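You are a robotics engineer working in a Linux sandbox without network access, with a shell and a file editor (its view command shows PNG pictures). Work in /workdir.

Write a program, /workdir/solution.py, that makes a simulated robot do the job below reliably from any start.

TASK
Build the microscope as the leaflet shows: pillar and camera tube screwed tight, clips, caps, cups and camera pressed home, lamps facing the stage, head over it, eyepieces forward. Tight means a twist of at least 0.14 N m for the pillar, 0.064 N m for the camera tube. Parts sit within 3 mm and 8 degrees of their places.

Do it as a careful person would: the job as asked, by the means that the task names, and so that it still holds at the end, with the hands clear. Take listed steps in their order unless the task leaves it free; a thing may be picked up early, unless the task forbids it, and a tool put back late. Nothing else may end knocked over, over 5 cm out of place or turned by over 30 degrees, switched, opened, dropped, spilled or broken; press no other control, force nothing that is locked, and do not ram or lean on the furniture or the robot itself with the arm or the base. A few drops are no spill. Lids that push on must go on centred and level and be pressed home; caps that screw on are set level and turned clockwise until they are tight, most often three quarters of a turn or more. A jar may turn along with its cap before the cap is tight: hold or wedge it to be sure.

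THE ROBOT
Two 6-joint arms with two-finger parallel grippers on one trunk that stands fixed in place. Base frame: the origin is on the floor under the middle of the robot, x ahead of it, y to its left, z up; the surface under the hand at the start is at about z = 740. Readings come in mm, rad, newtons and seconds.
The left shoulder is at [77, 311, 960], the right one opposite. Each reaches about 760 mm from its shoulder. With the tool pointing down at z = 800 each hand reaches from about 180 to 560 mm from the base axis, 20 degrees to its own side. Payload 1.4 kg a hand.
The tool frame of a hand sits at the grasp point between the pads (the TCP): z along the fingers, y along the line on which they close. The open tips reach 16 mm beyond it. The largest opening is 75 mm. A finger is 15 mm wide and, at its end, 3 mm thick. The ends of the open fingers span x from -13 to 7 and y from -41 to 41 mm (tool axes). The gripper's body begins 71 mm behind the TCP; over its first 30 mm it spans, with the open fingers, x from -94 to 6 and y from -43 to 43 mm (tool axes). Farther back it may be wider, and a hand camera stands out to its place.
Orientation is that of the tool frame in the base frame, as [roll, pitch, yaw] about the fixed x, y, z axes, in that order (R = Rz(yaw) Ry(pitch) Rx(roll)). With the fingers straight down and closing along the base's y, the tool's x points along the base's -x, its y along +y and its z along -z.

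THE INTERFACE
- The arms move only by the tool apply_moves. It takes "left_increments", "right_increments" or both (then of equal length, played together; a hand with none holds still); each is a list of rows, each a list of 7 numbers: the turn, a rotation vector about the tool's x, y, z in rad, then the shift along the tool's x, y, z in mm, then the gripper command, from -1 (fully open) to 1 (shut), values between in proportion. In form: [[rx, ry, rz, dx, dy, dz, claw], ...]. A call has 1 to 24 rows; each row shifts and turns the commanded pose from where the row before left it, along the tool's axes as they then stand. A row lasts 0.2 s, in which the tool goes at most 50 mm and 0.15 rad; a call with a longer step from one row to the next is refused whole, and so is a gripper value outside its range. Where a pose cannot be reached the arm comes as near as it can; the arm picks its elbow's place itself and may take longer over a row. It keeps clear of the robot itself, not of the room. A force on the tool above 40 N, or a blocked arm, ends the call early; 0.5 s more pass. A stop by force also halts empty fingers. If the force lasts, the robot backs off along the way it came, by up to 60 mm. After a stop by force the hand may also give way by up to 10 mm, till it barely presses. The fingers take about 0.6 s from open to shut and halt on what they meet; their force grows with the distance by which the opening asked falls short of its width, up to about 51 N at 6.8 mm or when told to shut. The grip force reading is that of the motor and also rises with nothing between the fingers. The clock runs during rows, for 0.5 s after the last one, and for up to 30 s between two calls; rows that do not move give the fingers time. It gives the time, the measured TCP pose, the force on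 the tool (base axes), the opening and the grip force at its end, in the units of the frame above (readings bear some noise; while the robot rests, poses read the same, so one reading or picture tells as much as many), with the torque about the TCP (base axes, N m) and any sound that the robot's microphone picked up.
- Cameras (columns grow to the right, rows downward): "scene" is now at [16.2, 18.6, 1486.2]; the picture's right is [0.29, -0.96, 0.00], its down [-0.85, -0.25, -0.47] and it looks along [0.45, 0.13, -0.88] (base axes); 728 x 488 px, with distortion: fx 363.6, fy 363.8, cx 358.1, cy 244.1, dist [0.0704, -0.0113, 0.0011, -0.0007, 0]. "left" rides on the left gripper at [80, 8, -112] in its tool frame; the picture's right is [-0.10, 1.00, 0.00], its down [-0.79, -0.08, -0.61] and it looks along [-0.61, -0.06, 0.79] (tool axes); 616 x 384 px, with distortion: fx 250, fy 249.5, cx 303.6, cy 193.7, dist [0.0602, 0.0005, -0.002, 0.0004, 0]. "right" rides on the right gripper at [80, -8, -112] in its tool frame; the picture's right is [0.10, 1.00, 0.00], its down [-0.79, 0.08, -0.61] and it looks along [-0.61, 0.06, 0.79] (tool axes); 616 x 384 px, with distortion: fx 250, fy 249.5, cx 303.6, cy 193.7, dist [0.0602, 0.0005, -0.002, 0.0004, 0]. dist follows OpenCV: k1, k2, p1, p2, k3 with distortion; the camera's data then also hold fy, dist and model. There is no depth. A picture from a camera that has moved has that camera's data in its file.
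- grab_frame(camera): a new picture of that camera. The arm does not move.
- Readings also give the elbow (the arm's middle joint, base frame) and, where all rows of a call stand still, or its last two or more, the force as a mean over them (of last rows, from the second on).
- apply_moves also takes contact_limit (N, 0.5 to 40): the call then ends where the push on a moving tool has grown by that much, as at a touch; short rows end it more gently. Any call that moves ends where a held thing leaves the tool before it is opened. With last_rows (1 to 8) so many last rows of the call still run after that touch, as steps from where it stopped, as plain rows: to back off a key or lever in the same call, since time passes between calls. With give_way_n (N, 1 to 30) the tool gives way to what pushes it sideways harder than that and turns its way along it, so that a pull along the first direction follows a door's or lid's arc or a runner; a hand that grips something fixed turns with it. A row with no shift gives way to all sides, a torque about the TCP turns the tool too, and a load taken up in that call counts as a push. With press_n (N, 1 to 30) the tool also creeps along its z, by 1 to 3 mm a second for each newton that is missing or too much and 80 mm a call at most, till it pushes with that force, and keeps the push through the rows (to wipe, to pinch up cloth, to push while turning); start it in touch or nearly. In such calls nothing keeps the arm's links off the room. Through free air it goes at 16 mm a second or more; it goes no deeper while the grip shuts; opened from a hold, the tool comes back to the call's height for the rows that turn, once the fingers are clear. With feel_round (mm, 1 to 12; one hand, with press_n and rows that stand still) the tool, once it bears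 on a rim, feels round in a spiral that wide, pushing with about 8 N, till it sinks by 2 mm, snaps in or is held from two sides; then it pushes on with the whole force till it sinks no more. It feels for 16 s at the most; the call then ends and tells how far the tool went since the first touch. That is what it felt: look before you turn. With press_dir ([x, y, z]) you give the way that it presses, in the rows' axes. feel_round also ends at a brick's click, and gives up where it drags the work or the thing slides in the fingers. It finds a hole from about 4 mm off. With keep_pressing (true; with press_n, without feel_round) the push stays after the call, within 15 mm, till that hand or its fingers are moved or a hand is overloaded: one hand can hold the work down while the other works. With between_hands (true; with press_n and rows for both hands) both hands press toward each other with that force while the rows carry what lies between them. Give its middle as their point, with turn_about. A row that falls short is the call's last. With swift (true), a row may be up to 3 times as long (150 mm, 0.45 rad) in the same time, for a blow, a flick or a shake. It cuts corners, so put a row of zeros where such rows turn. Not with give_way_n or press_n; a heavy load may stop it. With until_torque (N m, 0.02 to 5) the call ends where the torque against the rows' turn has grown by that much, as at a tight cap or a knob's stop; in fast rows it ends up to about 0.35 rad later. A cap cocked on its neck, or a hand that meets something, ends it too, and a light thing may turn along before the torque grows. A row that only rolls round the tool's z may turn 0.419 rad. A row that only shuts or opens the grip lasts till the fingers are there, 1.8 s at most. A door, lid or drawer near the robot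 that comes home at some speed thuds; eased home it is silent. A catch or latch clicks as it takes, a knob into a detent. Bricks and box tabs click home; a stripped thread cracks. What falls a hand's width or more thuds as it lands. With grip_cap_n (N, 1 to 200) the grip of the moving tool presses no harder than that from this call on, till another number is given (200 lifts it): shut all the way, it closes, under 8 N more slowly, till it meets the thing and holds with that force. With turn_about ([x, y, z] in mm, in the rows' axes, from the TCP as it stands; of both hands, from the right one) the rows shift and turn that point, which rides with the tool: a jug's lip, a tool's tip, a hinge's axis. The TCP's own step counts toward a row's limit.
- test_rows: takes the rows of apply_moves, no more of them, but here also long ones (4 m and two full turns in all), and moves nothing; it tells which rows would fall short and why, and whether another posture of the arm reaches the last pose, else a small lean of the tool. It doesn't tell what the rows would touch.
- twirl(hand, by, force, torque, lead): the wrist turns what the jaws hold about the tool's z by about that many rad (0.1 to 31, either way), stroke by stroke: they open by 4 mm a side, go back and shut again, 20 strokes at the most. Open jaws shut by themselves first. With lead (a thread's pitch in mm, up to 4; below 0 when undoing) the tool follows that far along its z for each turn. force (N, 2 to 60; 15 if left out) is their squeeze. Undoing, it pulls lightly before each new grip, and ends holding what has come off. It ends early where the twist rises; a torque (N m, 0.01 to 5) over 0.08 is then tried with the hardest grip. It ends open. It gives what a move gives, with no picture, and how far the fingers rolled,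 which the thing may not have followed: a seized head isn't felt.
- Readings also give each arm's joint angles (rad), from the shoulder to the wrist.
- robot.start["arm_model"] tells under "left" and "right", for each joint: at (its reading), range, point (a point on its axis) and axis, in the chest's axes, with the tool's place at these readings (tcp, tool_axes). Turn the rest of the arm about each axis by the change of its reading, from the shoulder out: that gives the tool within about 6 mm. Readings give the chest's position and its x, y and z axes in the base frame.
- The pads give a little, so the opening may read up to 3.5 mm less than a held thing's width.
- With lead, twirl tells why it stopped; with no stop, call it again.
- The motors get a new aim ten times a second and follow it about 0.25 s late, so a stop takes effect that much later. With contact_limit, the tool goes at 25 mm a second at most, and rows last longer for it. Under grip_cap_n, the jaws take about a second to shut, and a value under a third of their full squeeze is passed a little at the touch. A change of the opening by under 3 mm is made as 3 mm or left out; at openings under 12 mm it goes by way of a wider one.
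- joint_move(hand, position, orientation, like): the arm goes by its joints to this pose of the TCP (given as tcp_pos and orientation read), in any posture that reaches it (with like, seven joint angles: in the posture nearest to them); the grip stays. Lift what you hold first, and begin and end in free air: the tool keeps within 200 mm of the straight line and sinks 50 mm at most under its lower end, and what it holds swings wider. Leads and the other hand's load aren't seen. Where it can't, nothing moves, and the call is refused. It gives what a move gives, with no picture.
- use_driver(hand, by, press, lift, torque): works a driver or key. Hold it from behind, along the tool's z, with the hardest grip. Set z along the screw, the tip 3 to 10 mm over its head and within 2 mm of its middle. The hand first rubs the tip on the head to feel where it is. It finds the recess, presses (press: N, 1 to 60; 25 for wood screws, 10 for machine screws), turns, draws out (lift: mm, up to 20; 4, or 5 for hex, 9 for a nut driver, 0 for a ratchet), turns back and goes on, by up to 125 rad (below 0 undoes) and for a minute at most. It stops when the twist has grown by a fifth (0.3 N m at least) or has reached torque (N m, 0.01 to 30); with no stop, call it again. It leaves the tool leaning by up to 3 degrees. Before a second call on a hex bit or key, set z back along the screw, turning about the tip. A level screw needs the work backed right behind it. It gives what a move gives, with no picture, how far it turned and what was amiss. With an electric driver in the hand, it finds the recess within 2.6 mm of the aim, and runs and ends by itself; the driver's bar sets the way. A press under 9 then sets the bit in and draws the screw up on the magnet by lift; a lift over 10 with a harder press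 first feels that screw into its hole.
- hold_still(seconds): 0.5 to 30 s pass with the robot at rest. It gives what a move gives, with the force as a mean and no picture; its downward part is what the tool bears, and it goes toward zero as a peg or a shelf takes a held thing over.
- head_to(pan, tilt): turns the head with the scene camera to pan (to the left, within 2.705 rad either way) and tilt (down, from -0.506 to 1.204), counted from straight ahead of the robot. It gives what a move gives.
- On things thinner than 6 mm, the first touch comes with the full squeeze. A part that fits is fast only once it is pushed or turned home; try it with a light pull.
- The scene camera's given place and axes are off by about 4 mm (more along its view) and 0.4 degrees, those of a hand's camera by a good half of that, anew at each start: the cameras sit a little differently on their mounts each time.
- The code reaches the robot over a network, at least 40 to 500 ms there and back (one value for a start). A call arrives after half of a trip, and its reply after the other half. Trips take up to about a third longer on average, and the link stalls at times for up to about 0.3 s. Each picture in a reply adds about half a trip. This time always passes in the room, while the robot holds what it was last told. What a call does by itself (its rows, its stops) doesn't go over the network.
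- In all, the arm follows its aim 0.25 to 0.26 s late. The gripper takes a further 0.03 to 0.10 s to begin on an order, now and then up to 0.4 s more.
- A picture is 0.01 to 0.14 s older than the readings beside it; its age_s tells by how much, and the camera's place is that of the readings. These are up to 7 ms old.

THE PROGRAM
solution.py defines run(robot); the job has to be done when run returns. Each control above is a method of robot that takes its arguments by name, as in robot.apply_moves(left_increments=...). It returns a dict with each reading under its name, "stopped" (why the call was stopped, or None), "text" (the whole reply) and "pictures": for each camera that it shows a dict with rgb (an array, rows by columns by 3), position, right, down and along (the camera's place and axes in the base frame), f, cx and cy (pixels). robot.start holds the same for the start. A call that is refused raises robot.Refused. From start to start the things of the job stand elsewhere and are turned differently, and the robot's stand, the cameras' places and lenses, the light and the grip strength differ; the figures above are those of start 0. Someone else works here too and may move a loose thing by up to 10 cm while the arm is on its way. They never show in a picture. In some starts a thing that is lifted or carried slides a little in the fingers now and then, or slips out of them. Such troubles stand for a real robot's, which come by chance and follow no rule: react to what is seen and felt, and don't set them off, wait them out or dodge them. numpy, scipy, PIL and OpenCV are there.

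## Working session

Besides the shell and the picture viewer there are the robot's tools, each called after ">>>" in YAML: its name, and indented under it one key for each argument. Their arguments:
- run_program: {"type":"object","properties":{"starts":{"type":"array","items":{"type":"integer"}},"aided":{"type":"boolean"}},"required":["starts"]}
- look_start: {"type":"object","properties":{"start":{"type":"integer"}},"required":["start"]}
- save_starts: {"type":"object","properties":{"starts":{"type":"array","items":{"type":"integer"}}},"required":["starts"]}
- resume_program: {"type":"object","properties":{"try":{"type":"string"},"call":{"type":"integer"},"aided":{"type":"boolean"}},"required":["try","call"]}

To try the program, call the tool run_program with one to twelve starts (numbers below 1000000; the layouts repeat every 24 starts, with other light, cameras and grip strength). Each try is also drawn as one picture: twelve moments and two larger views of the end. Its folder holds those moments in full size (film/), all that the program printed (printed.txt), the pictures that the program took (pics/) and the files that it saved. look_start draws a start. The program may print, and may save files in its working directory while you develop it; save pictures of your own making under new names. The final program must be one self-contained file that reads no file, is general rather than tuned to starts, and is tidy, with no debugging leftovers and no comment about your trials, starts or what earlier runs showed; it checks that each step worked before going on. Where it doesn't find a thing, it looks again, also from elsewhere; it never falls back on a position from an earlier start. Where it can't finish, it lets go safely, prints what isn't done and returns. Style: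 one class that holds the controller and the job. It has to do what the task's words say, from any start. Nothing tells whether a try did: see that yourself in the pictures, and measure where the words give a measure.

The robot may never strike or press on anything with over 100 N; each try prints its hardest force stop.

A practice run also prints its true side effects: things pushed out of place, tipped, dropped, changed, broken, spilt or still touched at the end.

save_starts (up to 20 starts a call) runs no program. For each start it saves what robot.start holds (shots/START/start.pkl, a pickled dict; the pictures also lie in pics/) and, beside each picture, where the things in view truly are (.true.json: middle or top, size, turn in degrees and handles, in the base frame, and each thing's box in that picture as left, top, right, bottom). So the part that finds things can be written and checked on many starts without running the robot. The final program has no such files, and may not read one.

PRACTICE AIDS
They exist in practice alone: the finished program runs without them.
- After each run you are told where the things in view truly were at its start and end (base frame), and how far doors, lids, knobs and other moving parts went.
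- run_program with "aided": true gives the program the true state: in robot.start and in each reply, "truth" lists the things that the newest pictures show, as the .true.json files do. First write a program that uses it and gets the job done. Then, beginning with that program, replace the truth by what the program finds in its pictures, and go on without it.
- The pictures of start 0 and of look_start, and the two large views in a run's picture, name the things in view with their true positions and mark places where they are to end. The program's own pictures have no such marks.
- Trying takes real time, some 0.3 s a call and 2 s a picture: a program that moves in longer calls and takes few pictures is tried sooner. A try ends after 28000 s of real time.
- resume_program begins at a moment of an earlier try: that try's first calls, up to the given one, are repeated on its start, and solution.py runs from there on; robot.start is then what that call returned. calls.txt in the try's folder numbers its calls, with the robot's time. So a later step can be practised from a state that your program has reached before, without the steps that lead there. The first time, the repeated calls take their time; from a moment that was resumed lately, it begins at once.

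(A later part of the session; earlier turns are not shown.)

>>> run_program:
  starts: [1,25,49,73,97,121]
  aided: true

```text
start 1: the program ran to its end; ended at 355 s after 225 calls; force stops 0; side effects: none; picture: runs/032_start1/film.png
truly, at the start (base frame, mm): microscope base middle [477.0, 32.0, 760.0], turned -85.0 degrees; blue filter middle [314.0, 437.0, 755.0], turned -90.0 degrees; stage plate middle [314.0, 357.0, 756.0], turned -90.0 degrees; spot lamp middle [406.0, 304.0, 749.0], turned -136.0 degrees; spot lamp middle [217.0, 173.0, 748.0], turned -2.0 degrees; spacer sleeve middle [581.0, 160.0, 775.0], turned 168.0 degrees; focus arm middle [528.0, 301.0, 763.0], turned -126.0 degrees; microscope head middle [501.0, -168.0, 811.0], turned -90.0 degrees; eyepiece middle [292.0, -184.0, 763.0], turned 124.0 degrees; eyepiece middle [290.0, 53.0, 763.0], turned -174.0 degrees; stage clip middle [501.0, 416.0, 745.0], turned -33.0 degrees; stage clip middle [365.0, 263.0, 750.0], turned -153.0 degrees; pillar middle [519.0, -268.0, 824.0], turned -90.0 degrees; pillar cap middle [379.0, -164.0, 748.0], turned -174.0 degrees; camera tube middle [307.0, -98.0, 755.0], turned 133.0 degrees; microscope camera middle [370.0, -222.0, 758.0], turned 128.0 degrees
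truly, at the end (base frame, mm): microscope base middle [477.0, 32.0, 760.0], turned -85.0 degrees; blue filter middle [314.0, 437.0, 755.0], turned -90.0 degrees; stage plate middle [314.0, 357.0, 756.0], turned -90.0 degrees; spot lamp middle [406.0, 304.0, 749.0], turned -136.0 degrees; spot lamp middle [217.0, 173.0, 748.0], turned -2.0 degrees; focus arm middle [528.0, 301.0, 763.0], turned -126.0 degrees; microscope head middle [501.0, -168.0, 811.0], turned -90.0 degrees; eyepiece middle [292.0, -184.0, 763.0], turned 124.0 degrees; eyepiece middle [291.0, 53.0, 763.0], turned -174.0 degrees; stage clip middle [365.0, 263.0, 750.0], turned -153.0 degrees; pillar middle [519.0, -268.0, 824.0], turned -90.0 degrees; pillar cap middle [379.0, -164.0, 748.0], turned -174.0 degrees; camera tube middle [307.0, -98.0, 755.0], turned 133.0 degrees; microscope camera middle [370.0, -222.0, 758.0], turned 128.0 degrees; eye cup middle [291.0, 53.0, 790.0], turned -150.0 degrees; eye cup middle [224.0, -151.0, 747.0], turned 59.0 degrees

start 25: the program ran to its end; ended at 195 s after 85 calls; force stops 1, the hardest at 40 N; side effects: ms cup0 is still touched; ms eye1 is still touched; picture: runs/032_start25/film.png
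truly, at the start (base frame, mm): microscope base middle [477.0, 32.0, 760.0], turned -86.0 degrees; blue filter middle [314.0, 437.0, 755.0], turned -90.0 degrees; stage plate middle [314.0, 357.0, 756.0], turned -90.0 degrees; spot lamp middle [406.0, 303.0, 749.0], turned -136.0 degrees; spot lamp middle [218.0, 173.0, 748.0], turned -2.0 degrees; spacer sleeve middle [581.0, 160.0, 775.0], turned 168.0 degrees; focus arm middle [528.0, 301.0, 763.0], turned -126.0 degrees; microscope head middle [500.0, -168.0, 811.0], turned -90.0 degrees; eyepiece middle [292.0, -184.0, 763.0], turned 124.0 degrees; eyepiece middle [290.0, 53.0, 763.0], turned -174.0 degrees; stage clip middle [501.0, 416.0, 745.0], turned -33.0 degrees; stage clip middle [365.0, 263.0, 750.0], turned -153.0 degrees; pillar middle [519.0, -268.0, 824.0], turned -90.0 degrees; pillar cap middle [379.0, -165.0, 748.0], turned -174.0 degrees; camera tube middle [307.0, -98.0, 755.0], turned 133.0 degrees; microscope camera middle [370.0, -222.0, 758.0], turned 128.0 degrees
truly, at the end (base frame, mm): microscope base middle [477.0, 32.0, 760.0], turned -86.0 degrees; blue filter middle [314.0, 437.0, 755.0], turned -90.0 degrees; stage plate middle [314.0, 357.0, 756.0], turned -90.0 degrees; spot lamp middle [406.0, 303.0, 749.0], turned -136.0 degrees; spot lamp middle [218.0, 173.0, 748.0], turned -2.0 degrees; spacer sleeve middle [581.0, 160.0, 775.0], turned 168.0 degrees; focus arm middle [528.0, 301.0, 763.0], turned -126.0 degrees; microscope head middle [500.0, -168.0, 811.0], turned -90.0 degrees; eyepiece middle [292.0, -184.0, 763.0], turned 124.0 degrees; eyepiece middle [283.0, 43.0, 764.0], turned -171.0 degrees; stage clip middle [501.0, 416.0, 745.0], turned -33.0 degrees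; stage clip middle [365.0, 263.0, 750.0], turned -153.0 degrees; pillar middle [519.0, -268.0, 824.0], turned -90.0 degrees; pillar cap middle [379.0, -165.0, 748.0], turned -174.0 degrees; camera tube middle [307.0, -98.0, 755.0], turned 133.0 degrees; microscope camera middle [370.0, -222.0, 758.0], turned 128.0 degrees

start 49: the program ran to its end; ended at 274 s after 152 calls; force stops 0; side effects: none; picture: runs/032_start49/film.png
truly, at the start (base frame, mm): microscope base middle [477.0, 32.0, 760.0], turned -86.0 degrees; blue filter middle [314.0, 437.0, 755.0], turned -90.0 degrees; stage plate middle [314.0, 357.0, 756.0], turned -90.0 degrees; spot lamp middle [406.0, 303.0, 749.0], turned -136.0 degrees; spot lamp middle [218.0, 173.0, 748.0], turned -2.0 degrees; spacer sleeve middle [581.0, 160.0, 775.0], turned 168.0 degrees; focus arm middle [528.0, 301.0, 763.0], turned -126.0 degrees; microscope head middle [500.0, -168.0, 811.0], turned -90.0 degrees; eyepiece middle [292.0, -184.0, 763.0], turned 124.0 degrees; eyepiece middle [290.0, 53.0, 763.0], turned -174.0 degrees; stage clip middle [501.0, 416.0, 745.0], turned -33.0 degrees; stage clip middle [365.0, 263.0, 750.0], turned -153.0 degrees; pillar middle [519.0, -268.0, 824.0], turned -90.0 degrees; pillar cap middle [379.0, -165.0, 748.0], turned -174.0 degrees; camera tube middle [307.0, -98.0, 755.0], turned 133.0 degrees; microscope camera middle [370.0, -222.0, 758.0], turned 128.0 degrees
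truly, at the end (base frame, mm): microscope base middle [477.0, 32.0, 760.0], turned -86.0 degrees; blue filter middle [314.0, 437.0, 755.0], turned -90.0 degrees; stage plate middle [314.0, 357.0, 756.0], turned -90.0 degrees; spot lamp middle [406.0, 303.0, 749.0], turned -136.0 degrees; spot lamp middle [218.0, 173.0, 748.0], turned -2.0 degrees; spacer sleeve middle [581.0, 160.0, 775.0], turned 168.0 degrees; focus arm middle [528.0, 301.0, 763.0], turned -126.0 degrees; microscope head middle [500.0, -168.0, 811.0], turned -90.0 degrees; eyepiece middle [292.0, -184.0, 763.0], turned 124.0 degrees; eyepiece middle [291.0, 54.0, 763.0], turned -174.0 degrees; stage clip middle [501.0, 416.0, 745.0], turned -33.0 degrees; stage clip middle [365.0, 263.0, 750.0], turned -153.0 degrees; pillar middle [519.0, -268.0, 824.0], turned -90.0 degrees; pillar cap middle [379.0, -165.0, 748.0], turned -174.0 degrees; camera tube middle [424.0, -16.0, 782.0], turned -172.0 degrees; microscope camera middle [424.0, -16.0, 814.0], turned -174.0 degrees

start 73: the program ran to its end; ended at 200 s after 113 calls; force stops 1, the hardest at 41 N; side effects: ms cup0 is still touched; picture: runs/032_start73/film.png
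truly, at the start (base frame, mm): microscope base middle [477.0, 32.0, 760.0], turned -86.0 degrees; blue filter middle [314.0, 437.0, 755.0], turned -90.0 degrees; stage plate middle [314.0, 357.0, 756.0], turned -90.0 degrees; spot lamp middle [406.0, 303.0, 749.0], turned -136.0 degrees; spot lamp middle [218.0, 173.0, 748.0], turned -2.0 degrees; spacer sleeve middle [581.0, 160.0, 775.0], turned 168.0 degrees; focus arm middle [528.0, 301.0, 763.0], turned -126.0 degrees; microscope head middle [500.0, -168.0, 811.0], turned -90.0 degrees; eyepiece middle [292.0, -184.0, 763.0], turned 124.0 degrees; eyepiece middle [290.0, 53.0, 763.0], turned -174.0 degrees; stage clip middle [501.0, 416.0, 745.0], turned -33.0 degrees; stage clip middle [365.0, 263.0, 750.0], turned -153.0 degrees; pillar middle [519.0, -268.0, 824.0], turned -90.0 degrees; pillar cap middle [379.0, -165.0, 748.0], turned -174.0 degrees; camera tube middle [307.0, -98.0, 755.0], turned 133.0 degrees; microscope camera middle [370.0, -222.0, 758.0], turned 128.0 degrees
truly, at the end (base frame, mm): microscope base middle [477.0, 32.0, 760.0], turned -86.0 degrees; blue filter middle [314.0, 437.0, 755.0], turned -90.0 degrees; stage plate middle [314.0, 357.0, 756.0], turned -90.0 degrees; spot lamp middle [406.0, 303.0, 749.0], turned -136.0 degrees; spot lamp middle [218.0, 173.0, 748.0], turned -2.0 degrees; spacer sleeve middle [581.0, 160.0, 775.0], turned 168.0 degrees; focus arm middle [528.0, 301.0, 763.0], turned -126.0 degrees; microscope head middle [500.0, -168.0, 811.0], turned -90.0 degrees; eyepiece middle [292.0, -184.0, 763.0], turned 124.0 degrees; eyepiece middle [286.0, 51.0, 764.0], turned -170.0 degrees; stage clip middle [501.0, 416.0, 745.0], turned -33.0 degrees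; stage clip middle [365.0, 263.0, 750.0], turned -153.0 degrees; pillar middle [519.0, -268.0, 824.0], turned -90.0 degrees; camera tube middle [307.0, -98.0, 755.0], turned 133.0 degrees; microscope camera middle [370.0, -222.0, 758.0], turned 128.0 degrees; eye cup middle [287.0, 52.0, 792.0], turned -156.0 degrees

start 97: the program ran to its end; ended at 169 s after 91 calls; force stops 0; side effects: none; picture: runs/032_start97/film.png
truly, at the start (base frame, mm): microscope base middle [477.0, 32.0, 760.0], turned -86.0 degrees; blue filter middle [314.0, 437.0, 755.0], turned -90.0 degrees; stage plate middle [314.0, 357.0, 756.0], turned -90.0 degrees; spot lamp middle [406.0, 303.0, 749.0], turned -136.0 degrees; spot lamp middle [218.0, 173.0, 748.0], turned -2.0 degrees; spacer sleeve middle [581.0, 160.0, 775.0], turned 168.0 degrees; focus arm middle [528.0, 301.0, 763.0], turned -126.0 degrees; microscope head middle [500.0, -168.0, 811.0], turned -90.0 degrees; eyepiece middle [292.0, -184.0, 763.0], turned 124.0 degrees; eyepiece middle [290.0, 53.0, 763.0], turned -174.0 degrees; stage clip middle [501.0, 416.0, 745.0], turned -33.0 degrees; stage clip middle [365.0, 263.0, 750.0], turned -153.0 degrees; pillar middle [519.0, -268.0, 824.0], turned -90.0 degrees; pillar cap middle [379.0, -165.0, 748.0], turned -174.0 degrees; camera tube middle [307.0, -98.0, 755.0], turned 133.0 degrees; microscope camera middle [370.0, -222.0, 758.0], turned 128.0 degrees
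truly, at the end (base frame, mm): microscope base middle [477.0, 32.0, 760.0], turned -86.0 degrees; blue filter middle [314.0, 437.0, 755.0], turned -90.0 degrees; stage plate middle [314.0, 357.0, 756.0], turned -90.0 degrees; spot lamp middle [406.0, 303.0, 749.0], turned -136.0 degrees; spot lamp middle [218.0, 173.0, 748.0], turned -2.0 degrees; microscope head middle [500.0, -168.0, 811.0], turned -90.0 degrees; eyepiece middle [292.0, -184.0, 763.0], turned 124.0 degrees; eyepiece middle [290.0, 54.0, 763.0], turned -174.0 degrees; stage clip middle [365.0, 263.0, 750.0], turned -153.0 degrees; pillar middle [519.0, -268.0, 824.0], turned -90.0 degrees; pillar cap middle [379.0, -165.0, 748.0], turned -174.0 degrees; camera tube middle [307.0, -98.0, 755.0], turned 133.0 degrees; microscope camera middle [370.0, -222.0, 758.0], turned 128.0 degrees; eye cup middle [264.0, -8.0, 747.0], turned 20.0 degrees; eye cup middle [224.0, -151.0, 747.0], turned 59.0 degrees; grey parts board middle [314.0, 325.0, 750.0], turned -90.0 degrees

start 121: the program ran to its end; ended at 182 s after 96 calls; force stops 0; side effects: none; picture: runs/032_start121/film.png
truly, at the start (base frame, mm): microscope base middle [477.0, 32.0, 760.0], turned -86.0 degrees; blue filter middle [314.0, 437.0, 755.0], turned -90.0 degrees; stage plate middle [314.0, 357.0, 756.0], turned -90.0 degrees; spot lamp middle [406.0, 303.0, 749.0], turned -136.0 degrees; spot lamp middle [218.0, 173.0, 748.0], turned -2.0 degrees; spacer sleeve middle [581.0, 160.0, 775.0], turned 168.0 degrees; focus arm middle [528.0, 301.0, 763.0], turned -126.0 degrees; microscope head middle [500.0, -168.0, 811.0], turned -90.0 degrees; eyepiece middle [292.0, -184.0, 763.0], turned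 124.0 degrees; eyepiece middle [290.0, 53.0, 763.0], turned -174.0 degrees; stage clip middle [501.0, 416.0, 745.0], turned -33.0 degrees; stage clip middle [365.0, 263.0, 750.0], turned -153.0 degrees; pillar middle [519.0, -268.0, 824.0], turned -90.0 degrees; pillar cap middle [379.0, -165.0, 748.0], turned -174.0 degrees; camera tube middle [307.0, -98.0, 755.0], turned 133.0 degrees; microscope camera middle [370.0, -222.0, 758.0], turned 128.0 degrees
truly, at the end (base frame, mm): microscope base middle [477.0, 32.0, 760.0], turned -86.0 degrees; blue filter middle [314.0, 437.0, 755.0], turned -90.0 degrees; stage plate middle [314.0, 357.0, 756.0], turned -90.0 degrees; spot lamp middle [406.0, 303.0, 749.0], turned -136.0 degrees; spot lamp middle [218.0, 173.0, 748.0], turned -2.0 degrees; microscope head middle [500.0, -168.0, 811.0], turned -90.0 degrees; eyepiece middle [292.0, -184.0, 763.0], turned 124.0 degrees; eyepiece middle [290.0, 55.0, 764.0], turned -174.0 degrees; stage clip middle [365.0, 263.0, 750.0], turned -153.0 degrees; pillar middle [519.0, -268.0, 824.0], turned -90.0 degrees; pillar cap middle [379.0, -165.0, 748.0], turned -174.0 degrees; camera tube middle [307.0, -98.0, 755.0], turned 133.0 degrees; microscope camera middle [370.0, -222.0, 758.0], turned 128.0 degrees; eye cup middle [212.0, -72.0, 747.0], turned -56.0 degrees; eye cup middle [224.0, -151.0, 747.0], turned 59.0 degrees; grey parts board middle [314.0, 325.0, 750.0], turned -90.0 degrees
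```

```bash
cd /workdir/runs; for s in 1 25 49 73 97 121; do echo "=== $s"; cut -c1-150 032_start$s/log.txt | grep -v -E "review|poised|push 0 |^ +(File|~|self|b\.|try|if|raise|exec)" | head -60; done
```

```text
=== 1
29 == SAVED survey cpu 3
38 grasp cup [0.7 0.2 0.2|0.1 0.0 -0.0] 26.70 32.90
41 SQ 2 26.70 26.70 6.00
46 SQ 3 26.70 26.70 6.90
51 SQ 4 26.70 26.70 5.40
56 SQ 6 26.70 26.70 6.20
61 SQ 9 26.70 26.70 5.90
66 SQ 15 24.50 24.50 12.10
71 SQ 30 21.70 21.70 26.90
76 plan cup 1.17 ((right 38.20))
90 grasp cup [-0.6 0.0 -0.4|0.2 0.4 0.2] 29.10 32.90
92 held 0.75 29.10
96 held 0.76 32.20
101 watch ((0.75 0.73) (0.72 0.77)) [ 3.53  1.59 10.99] sd [0.34 0.58 0.32]
113 dipped 4.60 [-1.09 -2.14  4.75]
114 push 3 [-1.76 -3.05  6.21] [-2.4 -1.5  4. ]
123 dipped 4.60 [ 0.2  -0.84  5.25]
124 push 3 [-1.87 -1.42  6.79] [-0.7  0.3  3.3]
133 dipped 4.60 [ 0.17 -0.81  5.51]
134 push 3 [-0.85 -1.18  6.41] [-0.9 -1.5  4.6]
139 watch ((0.55 0.70) (0.71 0.76)) [0.22 1.15 6.02] sd [0.29 0.47 0.3 ]
155 dipped 4.60 [-0.62  0.79  4.55]
156 push 3 [-1.14  0.19  5.3 ] [-1.7 -3.1  5.7]
178 dipped 4.60 [-2.79  0.91  5.54]
179 push 3 [-2.4   0.17  5.87] [ 0.3 -0.7  4.6]
199 dipped 4.60 [-0.51 -0.03  2.13]
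200 push 3 [-1.18 -0.64  2.44] [-1.1 -0.9  6.5]
202 watch ((0.63 0.67) (0.83 0.75)) [-0.39  0.35  1.63] sd [0.26 0.46 0.3 ]
208 watch ((0.78 0.66)) [-0.18  0.04  1.44] sd [0.29 0.39 0.43]
208 tilt 2.67 yaw 0.00
208 stamp left 0.00
218 stamped 3 [0.7 -1.1 1.8|0.1 -0.2 -0.2] [ 1.4 -1.   5. ]
219 stamped 6 [0.6 -0.8 1.4|-0.0 -0.1 -0.1] [ 0.5 -0.6  8.7]
220 stamped 9 [0.1 -1.0 0.7|-0.1 0.1 -0.2] [ 0.3 -1.3 10.7]
221 stamped 12 [-1.0 -0.5 -0.1|-0.1 0.3 -0.2] [ 0.4 -1.  12.9]
   SOUND 222 heard: snap snap
222 stamped 15 [-1.1 -0.8 -1.2|-0.2 0.4 0.1] [ 1.4 -1.7 15.3]
225 watch ((0.66 0.74)) [-0.2  -0.08  0.11] sd [0.3  0.3  0.37]
225 tilt 0.25 yaw -0.01
Traceback (most recent call last):
AttributeError: Can't get local object 'before.<locals>.<lambda>'
=== 25
30 == SAVED survey cpu 3
30 plan cup 1.17 ((right 38.31))
39 grasp cup [-0.2 -0.6 -0.6|-0.1 0.3 0.2] 24.80 32.90
41 held 0.51 24.80
45 held 0.85 32.00
50 watch ((0.63 0.75) (0.84 0.77)) [ 4.61  5.45 10.08] sd [0.51 0.6  0.33]
57 dipped 4.60 [2.34 2.35 3.63]
58 push 3 [1.95 1.27 4.  ] [-0.3 -0.4  5.2]
71 dipped 4.60 [4.45 2.99 2.85]
72 push 3 [3.09 2.78 2.99] [-1.3 -0.6  4.2]
73 SLID 0.58 0.69 [0.8 -0.1 -0.2|7.3 -3.5 -0.1]
74 watch ((0.74 0.72) (0.77 0.70)) [1.99 2.67 3.04] sd [0.36 0.6  0.32]
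77 push 6.00 [-1.52  0.26  1.19] [-1.5 -2.7  7.2]
78 push 9.00 [-1.27 -0.51  1.49] [-0.8 -1.2  8.9]
79 push 12.00 [  4.8    7.25 -17.06] [ 0.  -0.2  3.2]
80 push 15.00 [ 15.72  22.05 -41.31] [-0.6 -0.4 10.2]
81 push 18.00 [ 15.81  21.94 -42.54] [-3.  -4.2 26.6]
82 push 21.00 [ 16.33  23.15 -44.65] [-2.1 -3.1 31.2]
83 push 24.00 [ 17.01  24.15 -46.23] [-5.2 -5.5 34.3]
84 push 27.00 [ 18.19  26.05 -46.93] [-5.2 -6.2 37.6]
   STOP 85 stopped in row 2 (right hand): the force on the tool passed its limit at 40 N (the readings are from after the stop); the commanded pose is
Traceback (most recent call last):
prog.Trouble: the right arm stopped: stopped in row 2 (right hand): the force on the tool passed its limit at 40 N (the readings are from after the st
=== 49
29 == SAVED survey cpu 3
29 plan cup 1.19 ((right 37.96))
39 grasp cup [0.0 -0.7 -0.7|-0.1 -0.2 -0.2] 26.30 32.90
41 held 0.54 24.10
45 held 0.84 31.70
50 watch ((0.71 0.72) (0.70 0.73)) [ 3.01  0.39 10.08] sd [0.32 0.58 0.32]
60 dipped 4.60 [0.06 0.12 1.91]
61 push 3 [-0.77 -0.99  2.23] [-0.4 -1.3  5.4]
63 watch ((0.66 0.68) (0.80 0.73)) [-0.05  0.06  1.59] sd [0.27 0.47 0.3 ]
66 push 6.00 [-1.09 -0.62  1.43] [-2.3 -2.   8.8]
67 push 9.00 [-2.74 -0.28  1.86] [-0.5 -1.  10.1]
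68 push 12.00 [-1.56 -1.41  1.43] [-1.6 -2.7 13.3]
   SOUND 69 heard: snap snap
69 push 15.00 [-1.17 -2.63  0.09] [ 0.  -0.6 16. ]
70 push 0.00 [-1.9  -2.49  0.01] [-2.4 -2.4  0.6]
73 watch ((0.76 0.65)) [-0.27 -0.06  0.34] sd [0.29 0.37 0.3 ]
73 tilt 1.72 yaw -0.00
73 == SAVED cup cpu 6
76 plan tube 1.24 ((right 59.99))
88 grasp tube [-0.4 0.6 0.5|-0.2 0.0 -0.1] 29.20 30.00
90 held 0.80 29.20 ~[-2.1 -1.9  0.4] tilt 92/90 yaw -133.0 z 778.0
94 held 0.78 29.20 ~[-1.1 -0.9  0.2] tilt 1/1 yaw -175.0 z 792.0
99 watch ((0.66 0.78) (0.78 0.61)) [ 0.88 -0.68  5.31] sd [0.44 0.31 0.26] ~[-1.9 -1.3 -0.3] tilt 0/2 yaw -175.0 z 787.0
105 dipped 1 [-1.41  1.29  0.82]
107 watch ((0.64 0.78) (0.78 0.61)) [-1.22  1.82  1.14] sd [0.33 0.28 0.21] ~[-1.5 -1.1  0.5] tilt 0/2 yaw -175.0 z 782.0
113 watch ((0.83 0.54)) [ 0.02 -0.02  0.9 ] sd [0.39 0.28 0.35] ~[-2.9 -1.6  0.3] tilt 0/0 yaw -173.0 z 782.0
113 tilt 0.41 yaw 0.00
115 plan camera 0.80 ((right 36.48)) ~[-3.  -1.6  0.2] tilt 1/0 yaw -173.0 z 782.0
124 grasp camera [-0.1 0.8 -0.2|0.1 -0.2 0.4] 37.40 38.00
126 held 0.78 37.40 ~[-1.7 -2.3  0. ] tilt 1/1 yaw 130.0 z 780.0
129 held 0.72 37.40 ~[-0.8 -1.8  0.3] tilt 2/2 yaw -175.0 z 830.0
134 watch ((0.79 0.77) (0.73 0.73)) [ 1.89 -1.75 11.62] sd [0.49 0.33 0.31] ~[-1.2 -1.1  0.3] tilt 2/2 yaw -175.0 z 825.0
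139 dipped 6.20 [ 0.72 -0.98  2.32]
140 push 3 [-0.13  0.38  2.58] [-0.5  0.6  6.1]
142 watch ((0.79 0.72) (0.74 0.66)) [0.11 0.34 1.83] sd [0.41 0.29 0.29] ~[-1.2 -1.3  0.5] tilt 2/2 yaw -175.0 z 815.0
145 push 6.00 [0.16 1.25 1.91] [ 0.2  0.9 10.3]
146 push 9.00 [1.19 1.24 1.31] [-1.7 -0.1 11.8]
147 push 12.00 [0.12 0.85 1.  ] [-2.9 -2.2 14.6]
   SOUND 148 heard: snap snap
148 push 15.00 [0.29 1.49 0.79] [-3.7 -2.5 17.7]
149 push 0.00 [ 1.01 -0.04 -0.92] [-1.6 -0.8  2.4]
152 watch ((0.82 0.72)) [-0.12  0.09  0.18] sd [0.37 0.3  0.29] ~[ 0.3  0.2 -0.3] tilt 1/0 yaw -174.0 z 814.0
152 tilt 0.54 yaw 1.44
152 == SAVED camera cpu 11
=== 73
29 == SAVED survey cpu 3
29 plan cup 1.19 ((right 37.70))
41 grasp cup [0.5 -0.3 0.5|0.2 0.0 0.2] 28.00 32.90
43 SLID 0.65 0.76 [9.5 5.7 -3.5|3.8 -5.2 0.2]
43 held 0.70 28.00
47 held 0.60 28.00
51 SLID 0.36 0.52 [-5.2 -2.8 6.3|-6.4 3.1 -0.2]
52 SLID 0.30 0.49 [4.5 10.1 -6.2|-9.0 4.2 -0.3]
52 watch ((0.65 0.66) (0.50 0.47)) [ 4.07 -1.84  9.36] sd [1.12 2.41 1.07]
62 dipped 4.60 [0.93 0.86 2.19]
63 push 3 [0.7  0.7  0.58] [0.  0.5 4.3]
64 SLID 0.44 0.58 [-0.2 -3.8 5.3|-8.9 5.9 -0.9]
65 SLID 0.42 0.73 [-2.2 -9.7 -0.5|10.3 -5.6 0.4]
65 watch ((0.60 0.75) (0.76 0.72)) [ 6.63 16.19  5.04] sd [1.29 1.46 0.75]
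85 dipped 4.60 [-0.87 -2.97  3.81]
86 push 3 [-0.52 -4.03  3.95] [-0.4  0.5  4. ]
101 dipped 4.60 [-1.03 -2.04  3.08]
102 push 3 [-0.43 -1.39  1.49] [-0.9 -1.3  1.5]
104 watch ((0.78 0.72) (0.82 0.75)) [ 0.41 -0.27  1.76] sd [0.28 0.54 0.32]
107 push 6.00 [ 0.51 -3.93  0.88] [-0.7 -2.   7.2]
108 push 9.00 [ 0.54 -0.8  -4.54] [-0.3  0.8  7.3]
109 push 12.00 [ 14.44  18.34 -32.6 ] [0.2 0.2 5. ]
110 push 15.00 [  9.42  11.23 -44.9 ] [-0.9 -2.6 18.3]
111 push 18.00 [ 10.91  11.73 -48.11] [-2.5 -7.9 30. ]
112 push 21.00 [ 12.18  12.04 -49.86] [ -5.2 -10.8  32.8]
   STOP 113 stopped in row 3 (right hand): the force on the tool passed its limit at 41 N (the readings are from after the stop); the commanded pose i
Traceback (most recent call last):
prog.Trouble: the right arm stopped: stopped in row 3 (right hand): the force on the tool passed its limit at 41 N (the readings are from after the st
=== 97
29 == SAVED survey cpu 3
29 plan cup 1.20 ((right 38.10))
40 grasp cup [-0.1 0.2 -0.1|-0.0 0.4 -0.2] 25.50 32.90
42 SLID 0.59 0.73 [15.2 -14.4 -6.6|-5.9 -5.4 -0.0]
42 held 0.55 24.70
46 held 0.52 24.70
51 watch ((0.25 0.77) (0.53 0.77)) [ 2.06 -1.32 10.75] sd [0.6  1.39 0.94]
57 dipped 4.60 [1.21 0.05 2.95]
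58 push 3 [ 4.34  5.65 -3.34] [ 0.7 -0.7  1.5]
60 watch ((0.27 0.69) (0.73 0.63)) [ 5.13  6.36 -3.81] sd [0.69 1.25 0.92]
66 watch ((0.14 0.78)) [-0.  0.  0.] sd [0.4 0.4 1.5]
66 tilt 0.00 yaw 0.00
66 stamp left 0.00
79 stamped 3 [-1.4 1.3 -2.3|0.8 0.1 -0.1] [-0.1  0.   2. ]
80 stamped 6 [-3.0 5.3 -7.9|1.7 0.5 -0.0] [ 0.9 -1.2  2.5]
81 stamped 9 [-3.1 5.8 -8.3|1.7 0.8 0.1] [-0.4 -0.5  5.2]
82 stamped 12 [-2.9 5.7 -8.2|1.6 0.8 0.2] [-0.2  0.3  7. ]
83 stamped 15 [-3.2 5.7 -8.7|1.6 0.9 0.2] [ 1.3 -1.9 10.4]
84 stamped 18 [-4.1 4.9 -8.9|1.6 1.0 -0.0] [ 0.6 -0.3 13.5]
85 stamped 21 [-4.8 5.4 -9.4|1.7 1.1 -0.0] [-0.9  0.8 16.8]
86 stamped 24 [-5.8 4.4 -9.9|1.6 1.3 -0.3] [ 0.3  0.  18.3]
87 stamped 27 [-8.0 5.8 -11.1|1.8 1.5 -0.5] [ 1.  -0.7 22.5]
88 stamped 30 [-8.0 6.2 -12.0|1.9 1.7 -0.4] [-1.1 -0.8 24.9]
91 watch ((0.38 0.82)) [0. 0. 0.] sd [0.4 0.4 1.5]
91 tilt 0.00 yaw 0.00
Traceback (most recent call last):
AttributeError: Can't get local object 'before.<locals>.<lambda>'
=== 121
29 == SAVED survey cpu 3
29 plan cup 1.18 ((right 38.02))
43 grasp cup [-0.2 0.5 -0.2|-0.3 0.5 -0.1] 27.70 32.90
45 SLID 0.72 0.82 [9.2 -8.2 -3.4|-4.4 -4.1 -0.1]
45 held 0.85 27.70
49 held 0.83 27.70
53 SLID 0.38 0.55 [-3.4 -4.9 7.3|-2.0 0.3 0.0]
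54 SLID 0.62 0.80 [3.5 5.9 -8.3|5.6 -2.5 0.2]
54 watch ((0.75 0.65) (0.83 0.78)) [ 1.35 -0.78 10.21] sd [0.64 1.48 0.86]
61 dipped 4.60 [0.12 0.75 0.63]
62 push 3 [-2.13 -1.38 -0.15] [ 0.8 -0.1  3.9]
64 watch ((0.16 0.64) (0.76 0.67)) [0.88 4.05 0.9 ] sd [0.62 1.24 0.74]
70 watch ((0.12 0.75)) [0. 0. 0.] sd [0.4 0.4 1.5]
70 tilt 0.00 yaw 0.00
70 stamp left 0.00
84 stamped 3 [-0.3 3.3 -3.2|0.8 0.2 0.1] [ 0.2 -0.4  0.8]
85 stamped 6 [-1.6 7.1 -7.7|1.7 0.4 0.1] [-2.3  1.3  3.6]
86 stamped 9 [-1.8 5.9 -7.6|1.5 0.5 0.1] [-1.2  0.1  5.8]
87 stamped 12 [-2.5 5.5 -7.6|1.5 0.5 -0.1] [-0.5  0.1  8.5]
88 stamped 15 [-3.9 5.8 -8.7|1.6 0.7 -0.2] [-0.5  0.8 12.5]
89 stamped 18 [-4.7 6.1 -9.1|1.6 0.8 -0.2] [-0.8  0.4 14.1]
90 stamped 21 [-4.8 5.9 -9.8|1.6 0.8 -0.2] [ 2.  -1.8 17.6]
91 stamped 24 [-5.6 5.2 -10.0|1.7 0.7 -0.4] [ 0.5 -0.4 20.4]
92 stamped 27 [-7.8 5.3 -11.1|1.8 1.0 -0.6] [ 0.  -0.1 23.1]
93 stamped 30 [-8.5 6.1 -12.5|2.0 1.3 -0.6] [-0.5 -0.5 24.9]
96 watch ((0.35 0.79)) [-0.  0.  0.] sd [0.4 0.4 1.5]
96 tilt 0.00 yaw 0.00
Traceback (most recent call last):
AttributeError: Can't get local object 'before.<locals>.<lambda>'
```

```bash
cd /workdir/dev; cat show.py; cat ../runs/032_start49/joints.txt | sed -n '/^3[7-9] /,/^50 /p' | cut -c1-140; ls ../runs/032_start1/seen | sort -n | tr '\n' ' '
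```

```text
"show.py RUN call[:kind] ... -> tmp/m.png (crops round the kind, or whole)"
import sys,os,glob,pickle,importlib.util
from lib import *
import lib; sys.modules['prog']=lib
def undump(f):
    u=pickle.Unpickler(open(f,'rb')); u.persistent_load=lambda k:SHAPES[k]; return u.load()
def seen(run,n):
    name,rgb,K,D,read,B=undump(f'{run}/seen/{n}.pkl'); p=Picture(dict(rgb=rgb,f=K[0,0],fy=K[1,1],cx=K[0,2],cy=K[1,2],dist=D,position=read[:3,3],right=read[:3,0],down=read[:3,1],along=read[:3,2])); return name,p,B
def rundir(a): return sorted(glob.glob('/workdir/runs/*'))[-1] if a=='-' else glob.glob('/workdir/runs/*'+a)[-1]
if __name__=='__main__':
    run=rundir(sys.argv[1]); ims=[]; S=int(os.environ.get('S',330))
    for a in sys.argv[2:]:
        n,_,k=a.partition(':'); name,p,B=seen(run,n); C=B.camera(name,p)[0]; sc=B.scene(); raw=k.endswith('!'); k=k.rstrip('!'); z=1
        if '*' in k: k,z=k.split('*'); z=float(z)
        if k:
            ts=[t for t in B.things if t.kind==k]; c=apply(B.pose(name),np.zeros(3)) if name in SIDE else C[:3,3]; t=min(ts,key=lambda t:np.linalg.norm(B.pose(t)[:3,3]-c))
            m=apply(inverse(C)@B.pose(t),t.shape.middle); u=p.project(m); r=z*(t.shape.radius+14)*p.lens[0,0]/m[2]; box=(u[0]-r,u[1]-r,u[0]+r,u[1]+r)
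            im=overlay(p,C,sc,[] if raw else range(len(B.things)),zoom=S/2/r,box=box,flip=name!='scene')
        else: im=overlay(p,C,sc,[] if raw else range(len(B.things)),zoom=1,flip=name!='scene')
        cv2.putText(im,n,(3,14),0,0.5,(0,255,255),1); ims.append(im)
    mont(ims,'/workdir/tmp/m.png',min(len(ims),int(os.environ.get('C',4))))
37 r lag [ 2. 15. -3. -0. -8.  3.] fr [ 4. 12.  8.  8.  7.  7.] tcp [ 433.29 -379.53  764.19] w 47.2
38 r lag [ 7.  6. -1.  2.  9.  2.] fr [ 4. 12.  8.  8.  7.  7.] tcp [ 430.52 -378.53  762.94] w 47.2
39 r lag [ 7.  6. -3. -3.  5.  4.] fr [ 4. 12.  8.  8.  7.  7.] tcp [ 428.59 -378.56  761.93] w 26.3
40 r lag [  5. -13. -13.   4.   5.   2.] fr [ 4. 12.  8.  8.  7.  7.] tcp [ 425.52 -377.59  785.13] w 24.1
44 r lag [-1. 10.  3. -4. -7.  0.] fr [ 4. 12.  9.  9.  6.  7.] tcp [283.24  47.03 819.67] w 31.7
47 l lag [ -7.  12.  16. -13.  14.   1.] fr [ 4. 12.  8.  6. 10.  7.] tcp [338.19  87.19 830.84] w 74.9
48 r lag [ -3.  13. -14.   9.  -3.  -8.] fr [ 4. 12.  9.  9.  6.  7.] tcp [284.64  48.17 814.35] w 32.0
51 r lag [ -1.   8.  -1. -23.  -5.  -3.] fr [ 4. 12.  9.  9.  6.  7.] tcp [286.43  46.39 810.67] w 32.0
52 r lag [ -2.   2.  -2. -33.  -9.  -1.] fr [ 4. 12.  9.  9.  6.  7.] tcp [286.94  45.74 810.37] w 32.0
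53 r lag [ -0.   0.  -1. -41. -15.  -0.] fr [ 4. 12.  9.  9.  6.  7.] tcp [287.24  46.45 810.62] w 32.0
54 r lag [ -2.   0.  -6. -41. -20.  -1.] fr [ 4. 12.  9.  9.  6.  7.] tcp [286.86  46.54 809.94] w 32.0
55 r lag [  2.   0.  -2. -43. -20.  -0.] fr [ 4. 12.  9.  9.  6.  7.] tcp [286.18  48.37 810.42] w 32.0
56 r lag [  2.   0.  -2. -45.  -6.  -0.] fr [ 4. 12.  9.  9.  6.  7.] tcp [286.01  48.08 810.05] w 32.0
57 r lag [  0. -11.  -4. -42.   4.  -0.] fr [ 4. 12.  9.  9.  6.  7.] tcp [286.33  47.85 809.61] w 32.0
58 r lag [  0. -15.  -2. -41.   6.  -0.] fr [ 4. 12.  9.  9.  6.  7.] tcp [286.61  48.25 809.74] w 32.0
59 r lag [  0.  17.  -5. -13.   3.  -0.] fr [ 4. 12.  9.  9.  6.  7.] tcp [286.39  47.9  807.83] w 32.0
60 r lag [ 0. 15. -5. -9.  1. -0.] fr [ 4. 12.  9.  9.  6.  7.] tcp [286.57  47.54 805.42] w 32.0
61 r lag [ 1. 21. 16. 14.  7. -0.] fr [ 4. 11.  8.  7.  6.  7.] tcp [287.14  48.53 805.66] w 32.0
65 l lag [-11. -10.   3.   2. -23.   5.] fr [ 4.  5.  9. 11.  6.  7.] tcp [ 312.53  298.67 1412.05] w 74.9
66 r lag [ 1. 39. 22. 40.  7.  0.] fr [ 4. 10.  7.  6.  6.  7.] tcp [287.22  48.01 804.61] w 32.0
67 r lag [-2. 56. 29. 66. 10. -0.] fr [4. 9. 6. 6. 7. 7.] tcp [288.79  47.76 805.01] w 32.0
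68 r lag [ 0. 70. 37. 89. 16.  4.] fr [4. 7. 5. 8. 7. 7.] tcp [287.48  48.71 804.55] w 32.0
69 r lag [  1.  83.  43. 121.  19.   0.] fr [4. 6. 4. 9. 7. 7.] tcp [286.93  49.74 803.15] w 32.0
70 r lag [ 2.  6. -0. 18.  2. -4.] fr [ 4. 12.  9.  9.  6.  7.] tcp [287.8   49.78 803.13] w 32.0
71 r lag [ 2.  6. -0. 11.  1.  1.] fr [ 4. 12.  9.  9.  6.  7.] tcp [287.32  48.59 802.49] w 40.0
72 r lag [ -6. -18.   6.  14. -11.  -8.] fr [ 4. 12.  9.  9.  6.  7.] tcp [278.38  28.78 827.68] w 40.0
76 r lag [-8. -2. -8.  9. -7.  7.] fr [ 4.  5.  9. 11.  6.  7.] tcp [ 291.01 -305.46 1415.43] w 40.0
78 r lag [ 4.  5. 11. -2. 12. -9.] fr [ 4. 13.  7.  7.  9.  7.] tcp [290.91 -86.42 792.01] w 40.0
79 r lag [ 4.  5.  7. -1. 10. -5.] fr [ 4. 13.  7.  7.  9.  7.] tcp [290.68 -87.58 791.72] w 43.9
81 r lag [ -6.   6.  14. -16.  13.  -8.] fr [ 4. 13.  7.  7.  9.  7.] tcp [295.26 -89.74 773.98] w 43.9
83 r lag [ -5.   7.  10. -12.  14.  -7.] fr [ 4. 13.  7.  7.  9.  7.] tcp [300.18 -95.36 767.38] w 43.9
84 r lag [ -8.   9.   3. -12.  16. -11.] fr [ 4. 13.  7.  7.  9.  7.] tcp [301.22 -95.47 763.64] w 43.9
85 r lag [ -3.   3.   7. -11.  15.  -3.] fr [ 4. 13.  7.  7.  9.  7.] tcp [304.59 -95.92 763.71] w 43.9
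86 r lag [ 2.  1.  6. -5.  8.  8.] fr [ 4. 13.  7.  7.  9.  7.] tcp [304.01 -97.59 763.29] w 43.9
87 r lag [ 4.  0. -2.  5.  2. 10.] fr [ 4. 13.  7.  7.  9.  7.] tcp [303.09 -96.71 762.68] w 43.9
88 r lag [ 4.  0. -2.  5.  2.  8.] fr [ 4. 13.  7.  7.  9.  7.] tcp [303.03 -96.77 762.68] w 29.2
89 r lag [  3. -20.  -1.   9.   2.   6.] fr [ 4. 13.  7.  7.  9.  7.] tcp [303.63 -95.31 786.1 ] w 29.2
93 r lag [ -5.   6.  10. -17.  12.   8.] fr [ 4. 13.  8. 10.  8.  7.] tcp [411.38 -16.43 796.79] w 29.2
96 l lag [ -7.  12.  -2. -11.  12.  -2.] fr [ 4. 16.  9.  6. 10.  7.] tcp [464.66  28.77 842.8 ] w 74.9
97 r lag [ -3.   9.   6. -12.  15.  -3.] fr [ 4. 13.  8. 10.  8.  7.] tcp [414.55 -18.97 790.75] w 29.2
100 r lag [ -1.   9. -11.   2.  12.   5.] fr [ 4. 13.  8. 10.  8.  7.] tcp [414.76 -19.34 788.29] w 29.2
101 r lag [-0.  2. -8. -2.  2.  8.] fr [ 4. 13.  8. 10.  8.  7.] tcp [416.21 -16.92 789.6 ] w 29.2
102 r lag [-4. 15. -4.  1.  1.  4.] fr [ 4. 13.  8. 10.  8.  7.] tcp [416.18 -18.42 786.8 ] w 29.2
103 r lag [-0. 19. -4.  9.  3.  4.] fr [ 4. 13.  8. 10.  8.  7.] tcp [416.17 -16.58 787.38] w 29.2
104 r lag [-0. 22. -4. 15.  1.  4.] fr [ 4. 13.  8. 10.  8.  7.] tcp [416.67 -16.34 787.46] w 29.2
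105 r lag [-0. 24. -4. 20.  1.  4.] fr [ 4. 13.  8. 10.  8.  7.] tcp [416.74 -16.28 786.45] w 29.2
109 l lag [ -4.  -8.  17. -15.  -6.  -5.] fr [ 4.  5.  9. 11.  6.  7.] tcp [ 314.74  300.66 1408.99] w 74.9
111 r lag [-2. 14. -3. 16.  1.  4.] fr [ 4. 13.  8. 10.  8.  7.] tcp [416.5  -18.67 782.16] w 37.1
112 r lag [ 8. -8. -0. 12. 15.  7.] fr [ 4. 12.  8. 10.  8.  7.] tcp [385.19 -24.23 797.65] w 37.1
116 r lag [ -3. -14.  -6.  15.  -7.  16.] fr [ 4. 11.  8.  6.  8.  7.] tcp [ 356.23 -202.47  794.25] w 37.1
117 r lag [ -3. -14.  -6.   8.  -3.   9.] fr [ 4. 11.  8.  6.  8.  7.] tcp [ 354.8  -202.53  793.86] w 51.8
119 r lag [ -5.   9.   5.  -3.  -8. -10.] fr [ 4. 11.  8.  6.  8.  7.] tcp [ 361.89 -214.98  776.82] w 51.8
121 r lag [-2. 10.  1.  2. -2. -2.] fr [ 4. 11.  8.  6.  8.  7.] tcp [ 366.53 -219.66  771.01] w 51.8
122 r lag [-6.  8.  0. -4. -7. -7.] fr [ 4. 11.  8.  6.  8.  7.] tcp [ 367.17 -220.83  766.1 ] w 51.8
123 r lag [-3.  4.  0. -6. -6. -2.] fr [ 4. 11.  8.  6.  8.  7.] tcp [ 367.78 -222.64  766.25] w 51.8
124 r lag [-3.  4.  0. -4. -3.  2.] fr [ 4. 11.  8.  6.  8.  7.] tcp [ 367.88 -222.11  766.11] w 37.4
125 r lag [ -2. -19. -11.   8.  -4.   4.] fr [ 4. 11.  8.  6.  8.  7.] tcp [ 366.5 -223.4  788.4] w 37.4
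128 r lag [ -6.  11.   0. -11.  -6.  -7.] fr [ 4. 14.  9.  8.  7.  7.] tcp [419.09 -20.99 839.22] w 37.4
131 l lag [ -7.  20. -14.   8.  16.   9.] fr [ 4. 16.  9.  6. 10.  7.] tcp [440.35  76.6  848.97] w 74.9
132 r lag [ -4.  14. -12. -13.  12.  -3.] fr [ 4. 14.  9.  8.  7.  7.] tcp [419.01 -17.17 833.88] w 37.4
135 r lag [ -1.  11.  -5. -16.   6.   7.] fr [ 4. 14.  9.  8.  7.  7.] tcp [421.28 -17.56 829.8 ] w 37.4
136 r lag [-3.  2. -5. -2.  1.  9.] fr [ 4. 14.  9.  8.  7.  7.] tcp [423.46 -16.05 830.05] w 37.4
137 r lag [ 5. -1.  1. -5. 12.  3.] fr [ 4. 14.  9.  8.  7.  7.] tcp [420.69 -16.96 828.96] w 37.4
138 r lag [  1. -11.  -2.  -1.  11.  -5.] fr [ 4. 14.  9.  8.  7.  7.] tcp [421.78 -16.68 829.24] w 37.4
139 r lag [ 3. 11. -1. -1.  5. -2.] fr [ 4. 14.  9.  8.  7.  7.] tcp [420.54 -17.54 824.19] w 37.4
140 r lag [ 2. 25. 18.  7. -7.  2.] fr [ 4. 13.  8.  7.  6.  7.] tcp [421.62 -16.74 824.41] w 37.4
144 l lag [-10.   3.  -5.   2. -14.   3.] fr [ 4.  5.  9. 11.  6.  7.] tcp [ 314.62  297.81 1406.45] w 74.9
145 r lag [  3.  43.  26.  27. -20.   4.] fr [ 4. 11.  7.  6.  7.  7.] tcp [422.53 -17.09 823.91] w 37.4
146 r lag [  1.  61.  32.  45. -35.   3.] fr [ 4. 10.  7.  6.  8.  7.] tcp [422.52 -18.09 823.31] w 37.4
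147 r lag [  1.  79.  43.  61. -48.   5.] fr [4. 8. 6. 7. 9. 7.] tcp [421.99 -17.06 823.  ] w 37.4
148 r lag [  3.  97.  52.  80. -64.   5.] fr [ 4.  7.  5.  8. 10.  7.] tcp [422.49 -17.17 822.76] w 37.4
149 r lag [ 3.  8.  1. -1.  1.  3.] fr [ 4. 14.  9.  8.  7.  7.] tcp [421.32 -17.91 821.12] w 37.4
150 r lag [ 3.  8.  1. -1.  1.  3.] fr [ 4. 14.  9.  8.  7.  7.] tcp [421.32 -17.91 821.12] w 45.4
151 r lag [  6. -22.  12.   7.   7.   7.] fr [ 4. 13.  9.  8.  7.  7.] tcp [402.03 -21.18 846.75] w 45.4
4.pkl 7.pkl 9.pkl 12.pkl 14.pkl 19.pkl 22.pkl 24.pkl 27.pkl 32.pkl 34.pkl 42.pkl 43.pkl 47.pkl 48.pkl 52.pkl 53.pkl 57.pkl 58.pkl 62.pkl 63.pkl 67.pkl 68.pkl 72.pkl 73.pkl 76.pkl 80.pkl 82.pkl 92.pkl 96.pkl 100.pkl 101.pkl 138.pkl 139.pkl 201.pkl 202.pkl 208.pkl 215.pkl 225.pkl 
```

```bash
cd /workdir/dev; S=300 C=4 python show.py 032_start1 '34:cup*.9!' '42:cup*.9!' '43:cup*.9!' '67:cup*.9!' '68:cup*.9!' '72:cup*.9!' '73:cup*.9!' '76:cup*.9!' '92:cup*.9!' '96:cup*.9!' '100:cup*1.2!' '101:cup*.9!'
```

```text
(no output)
```

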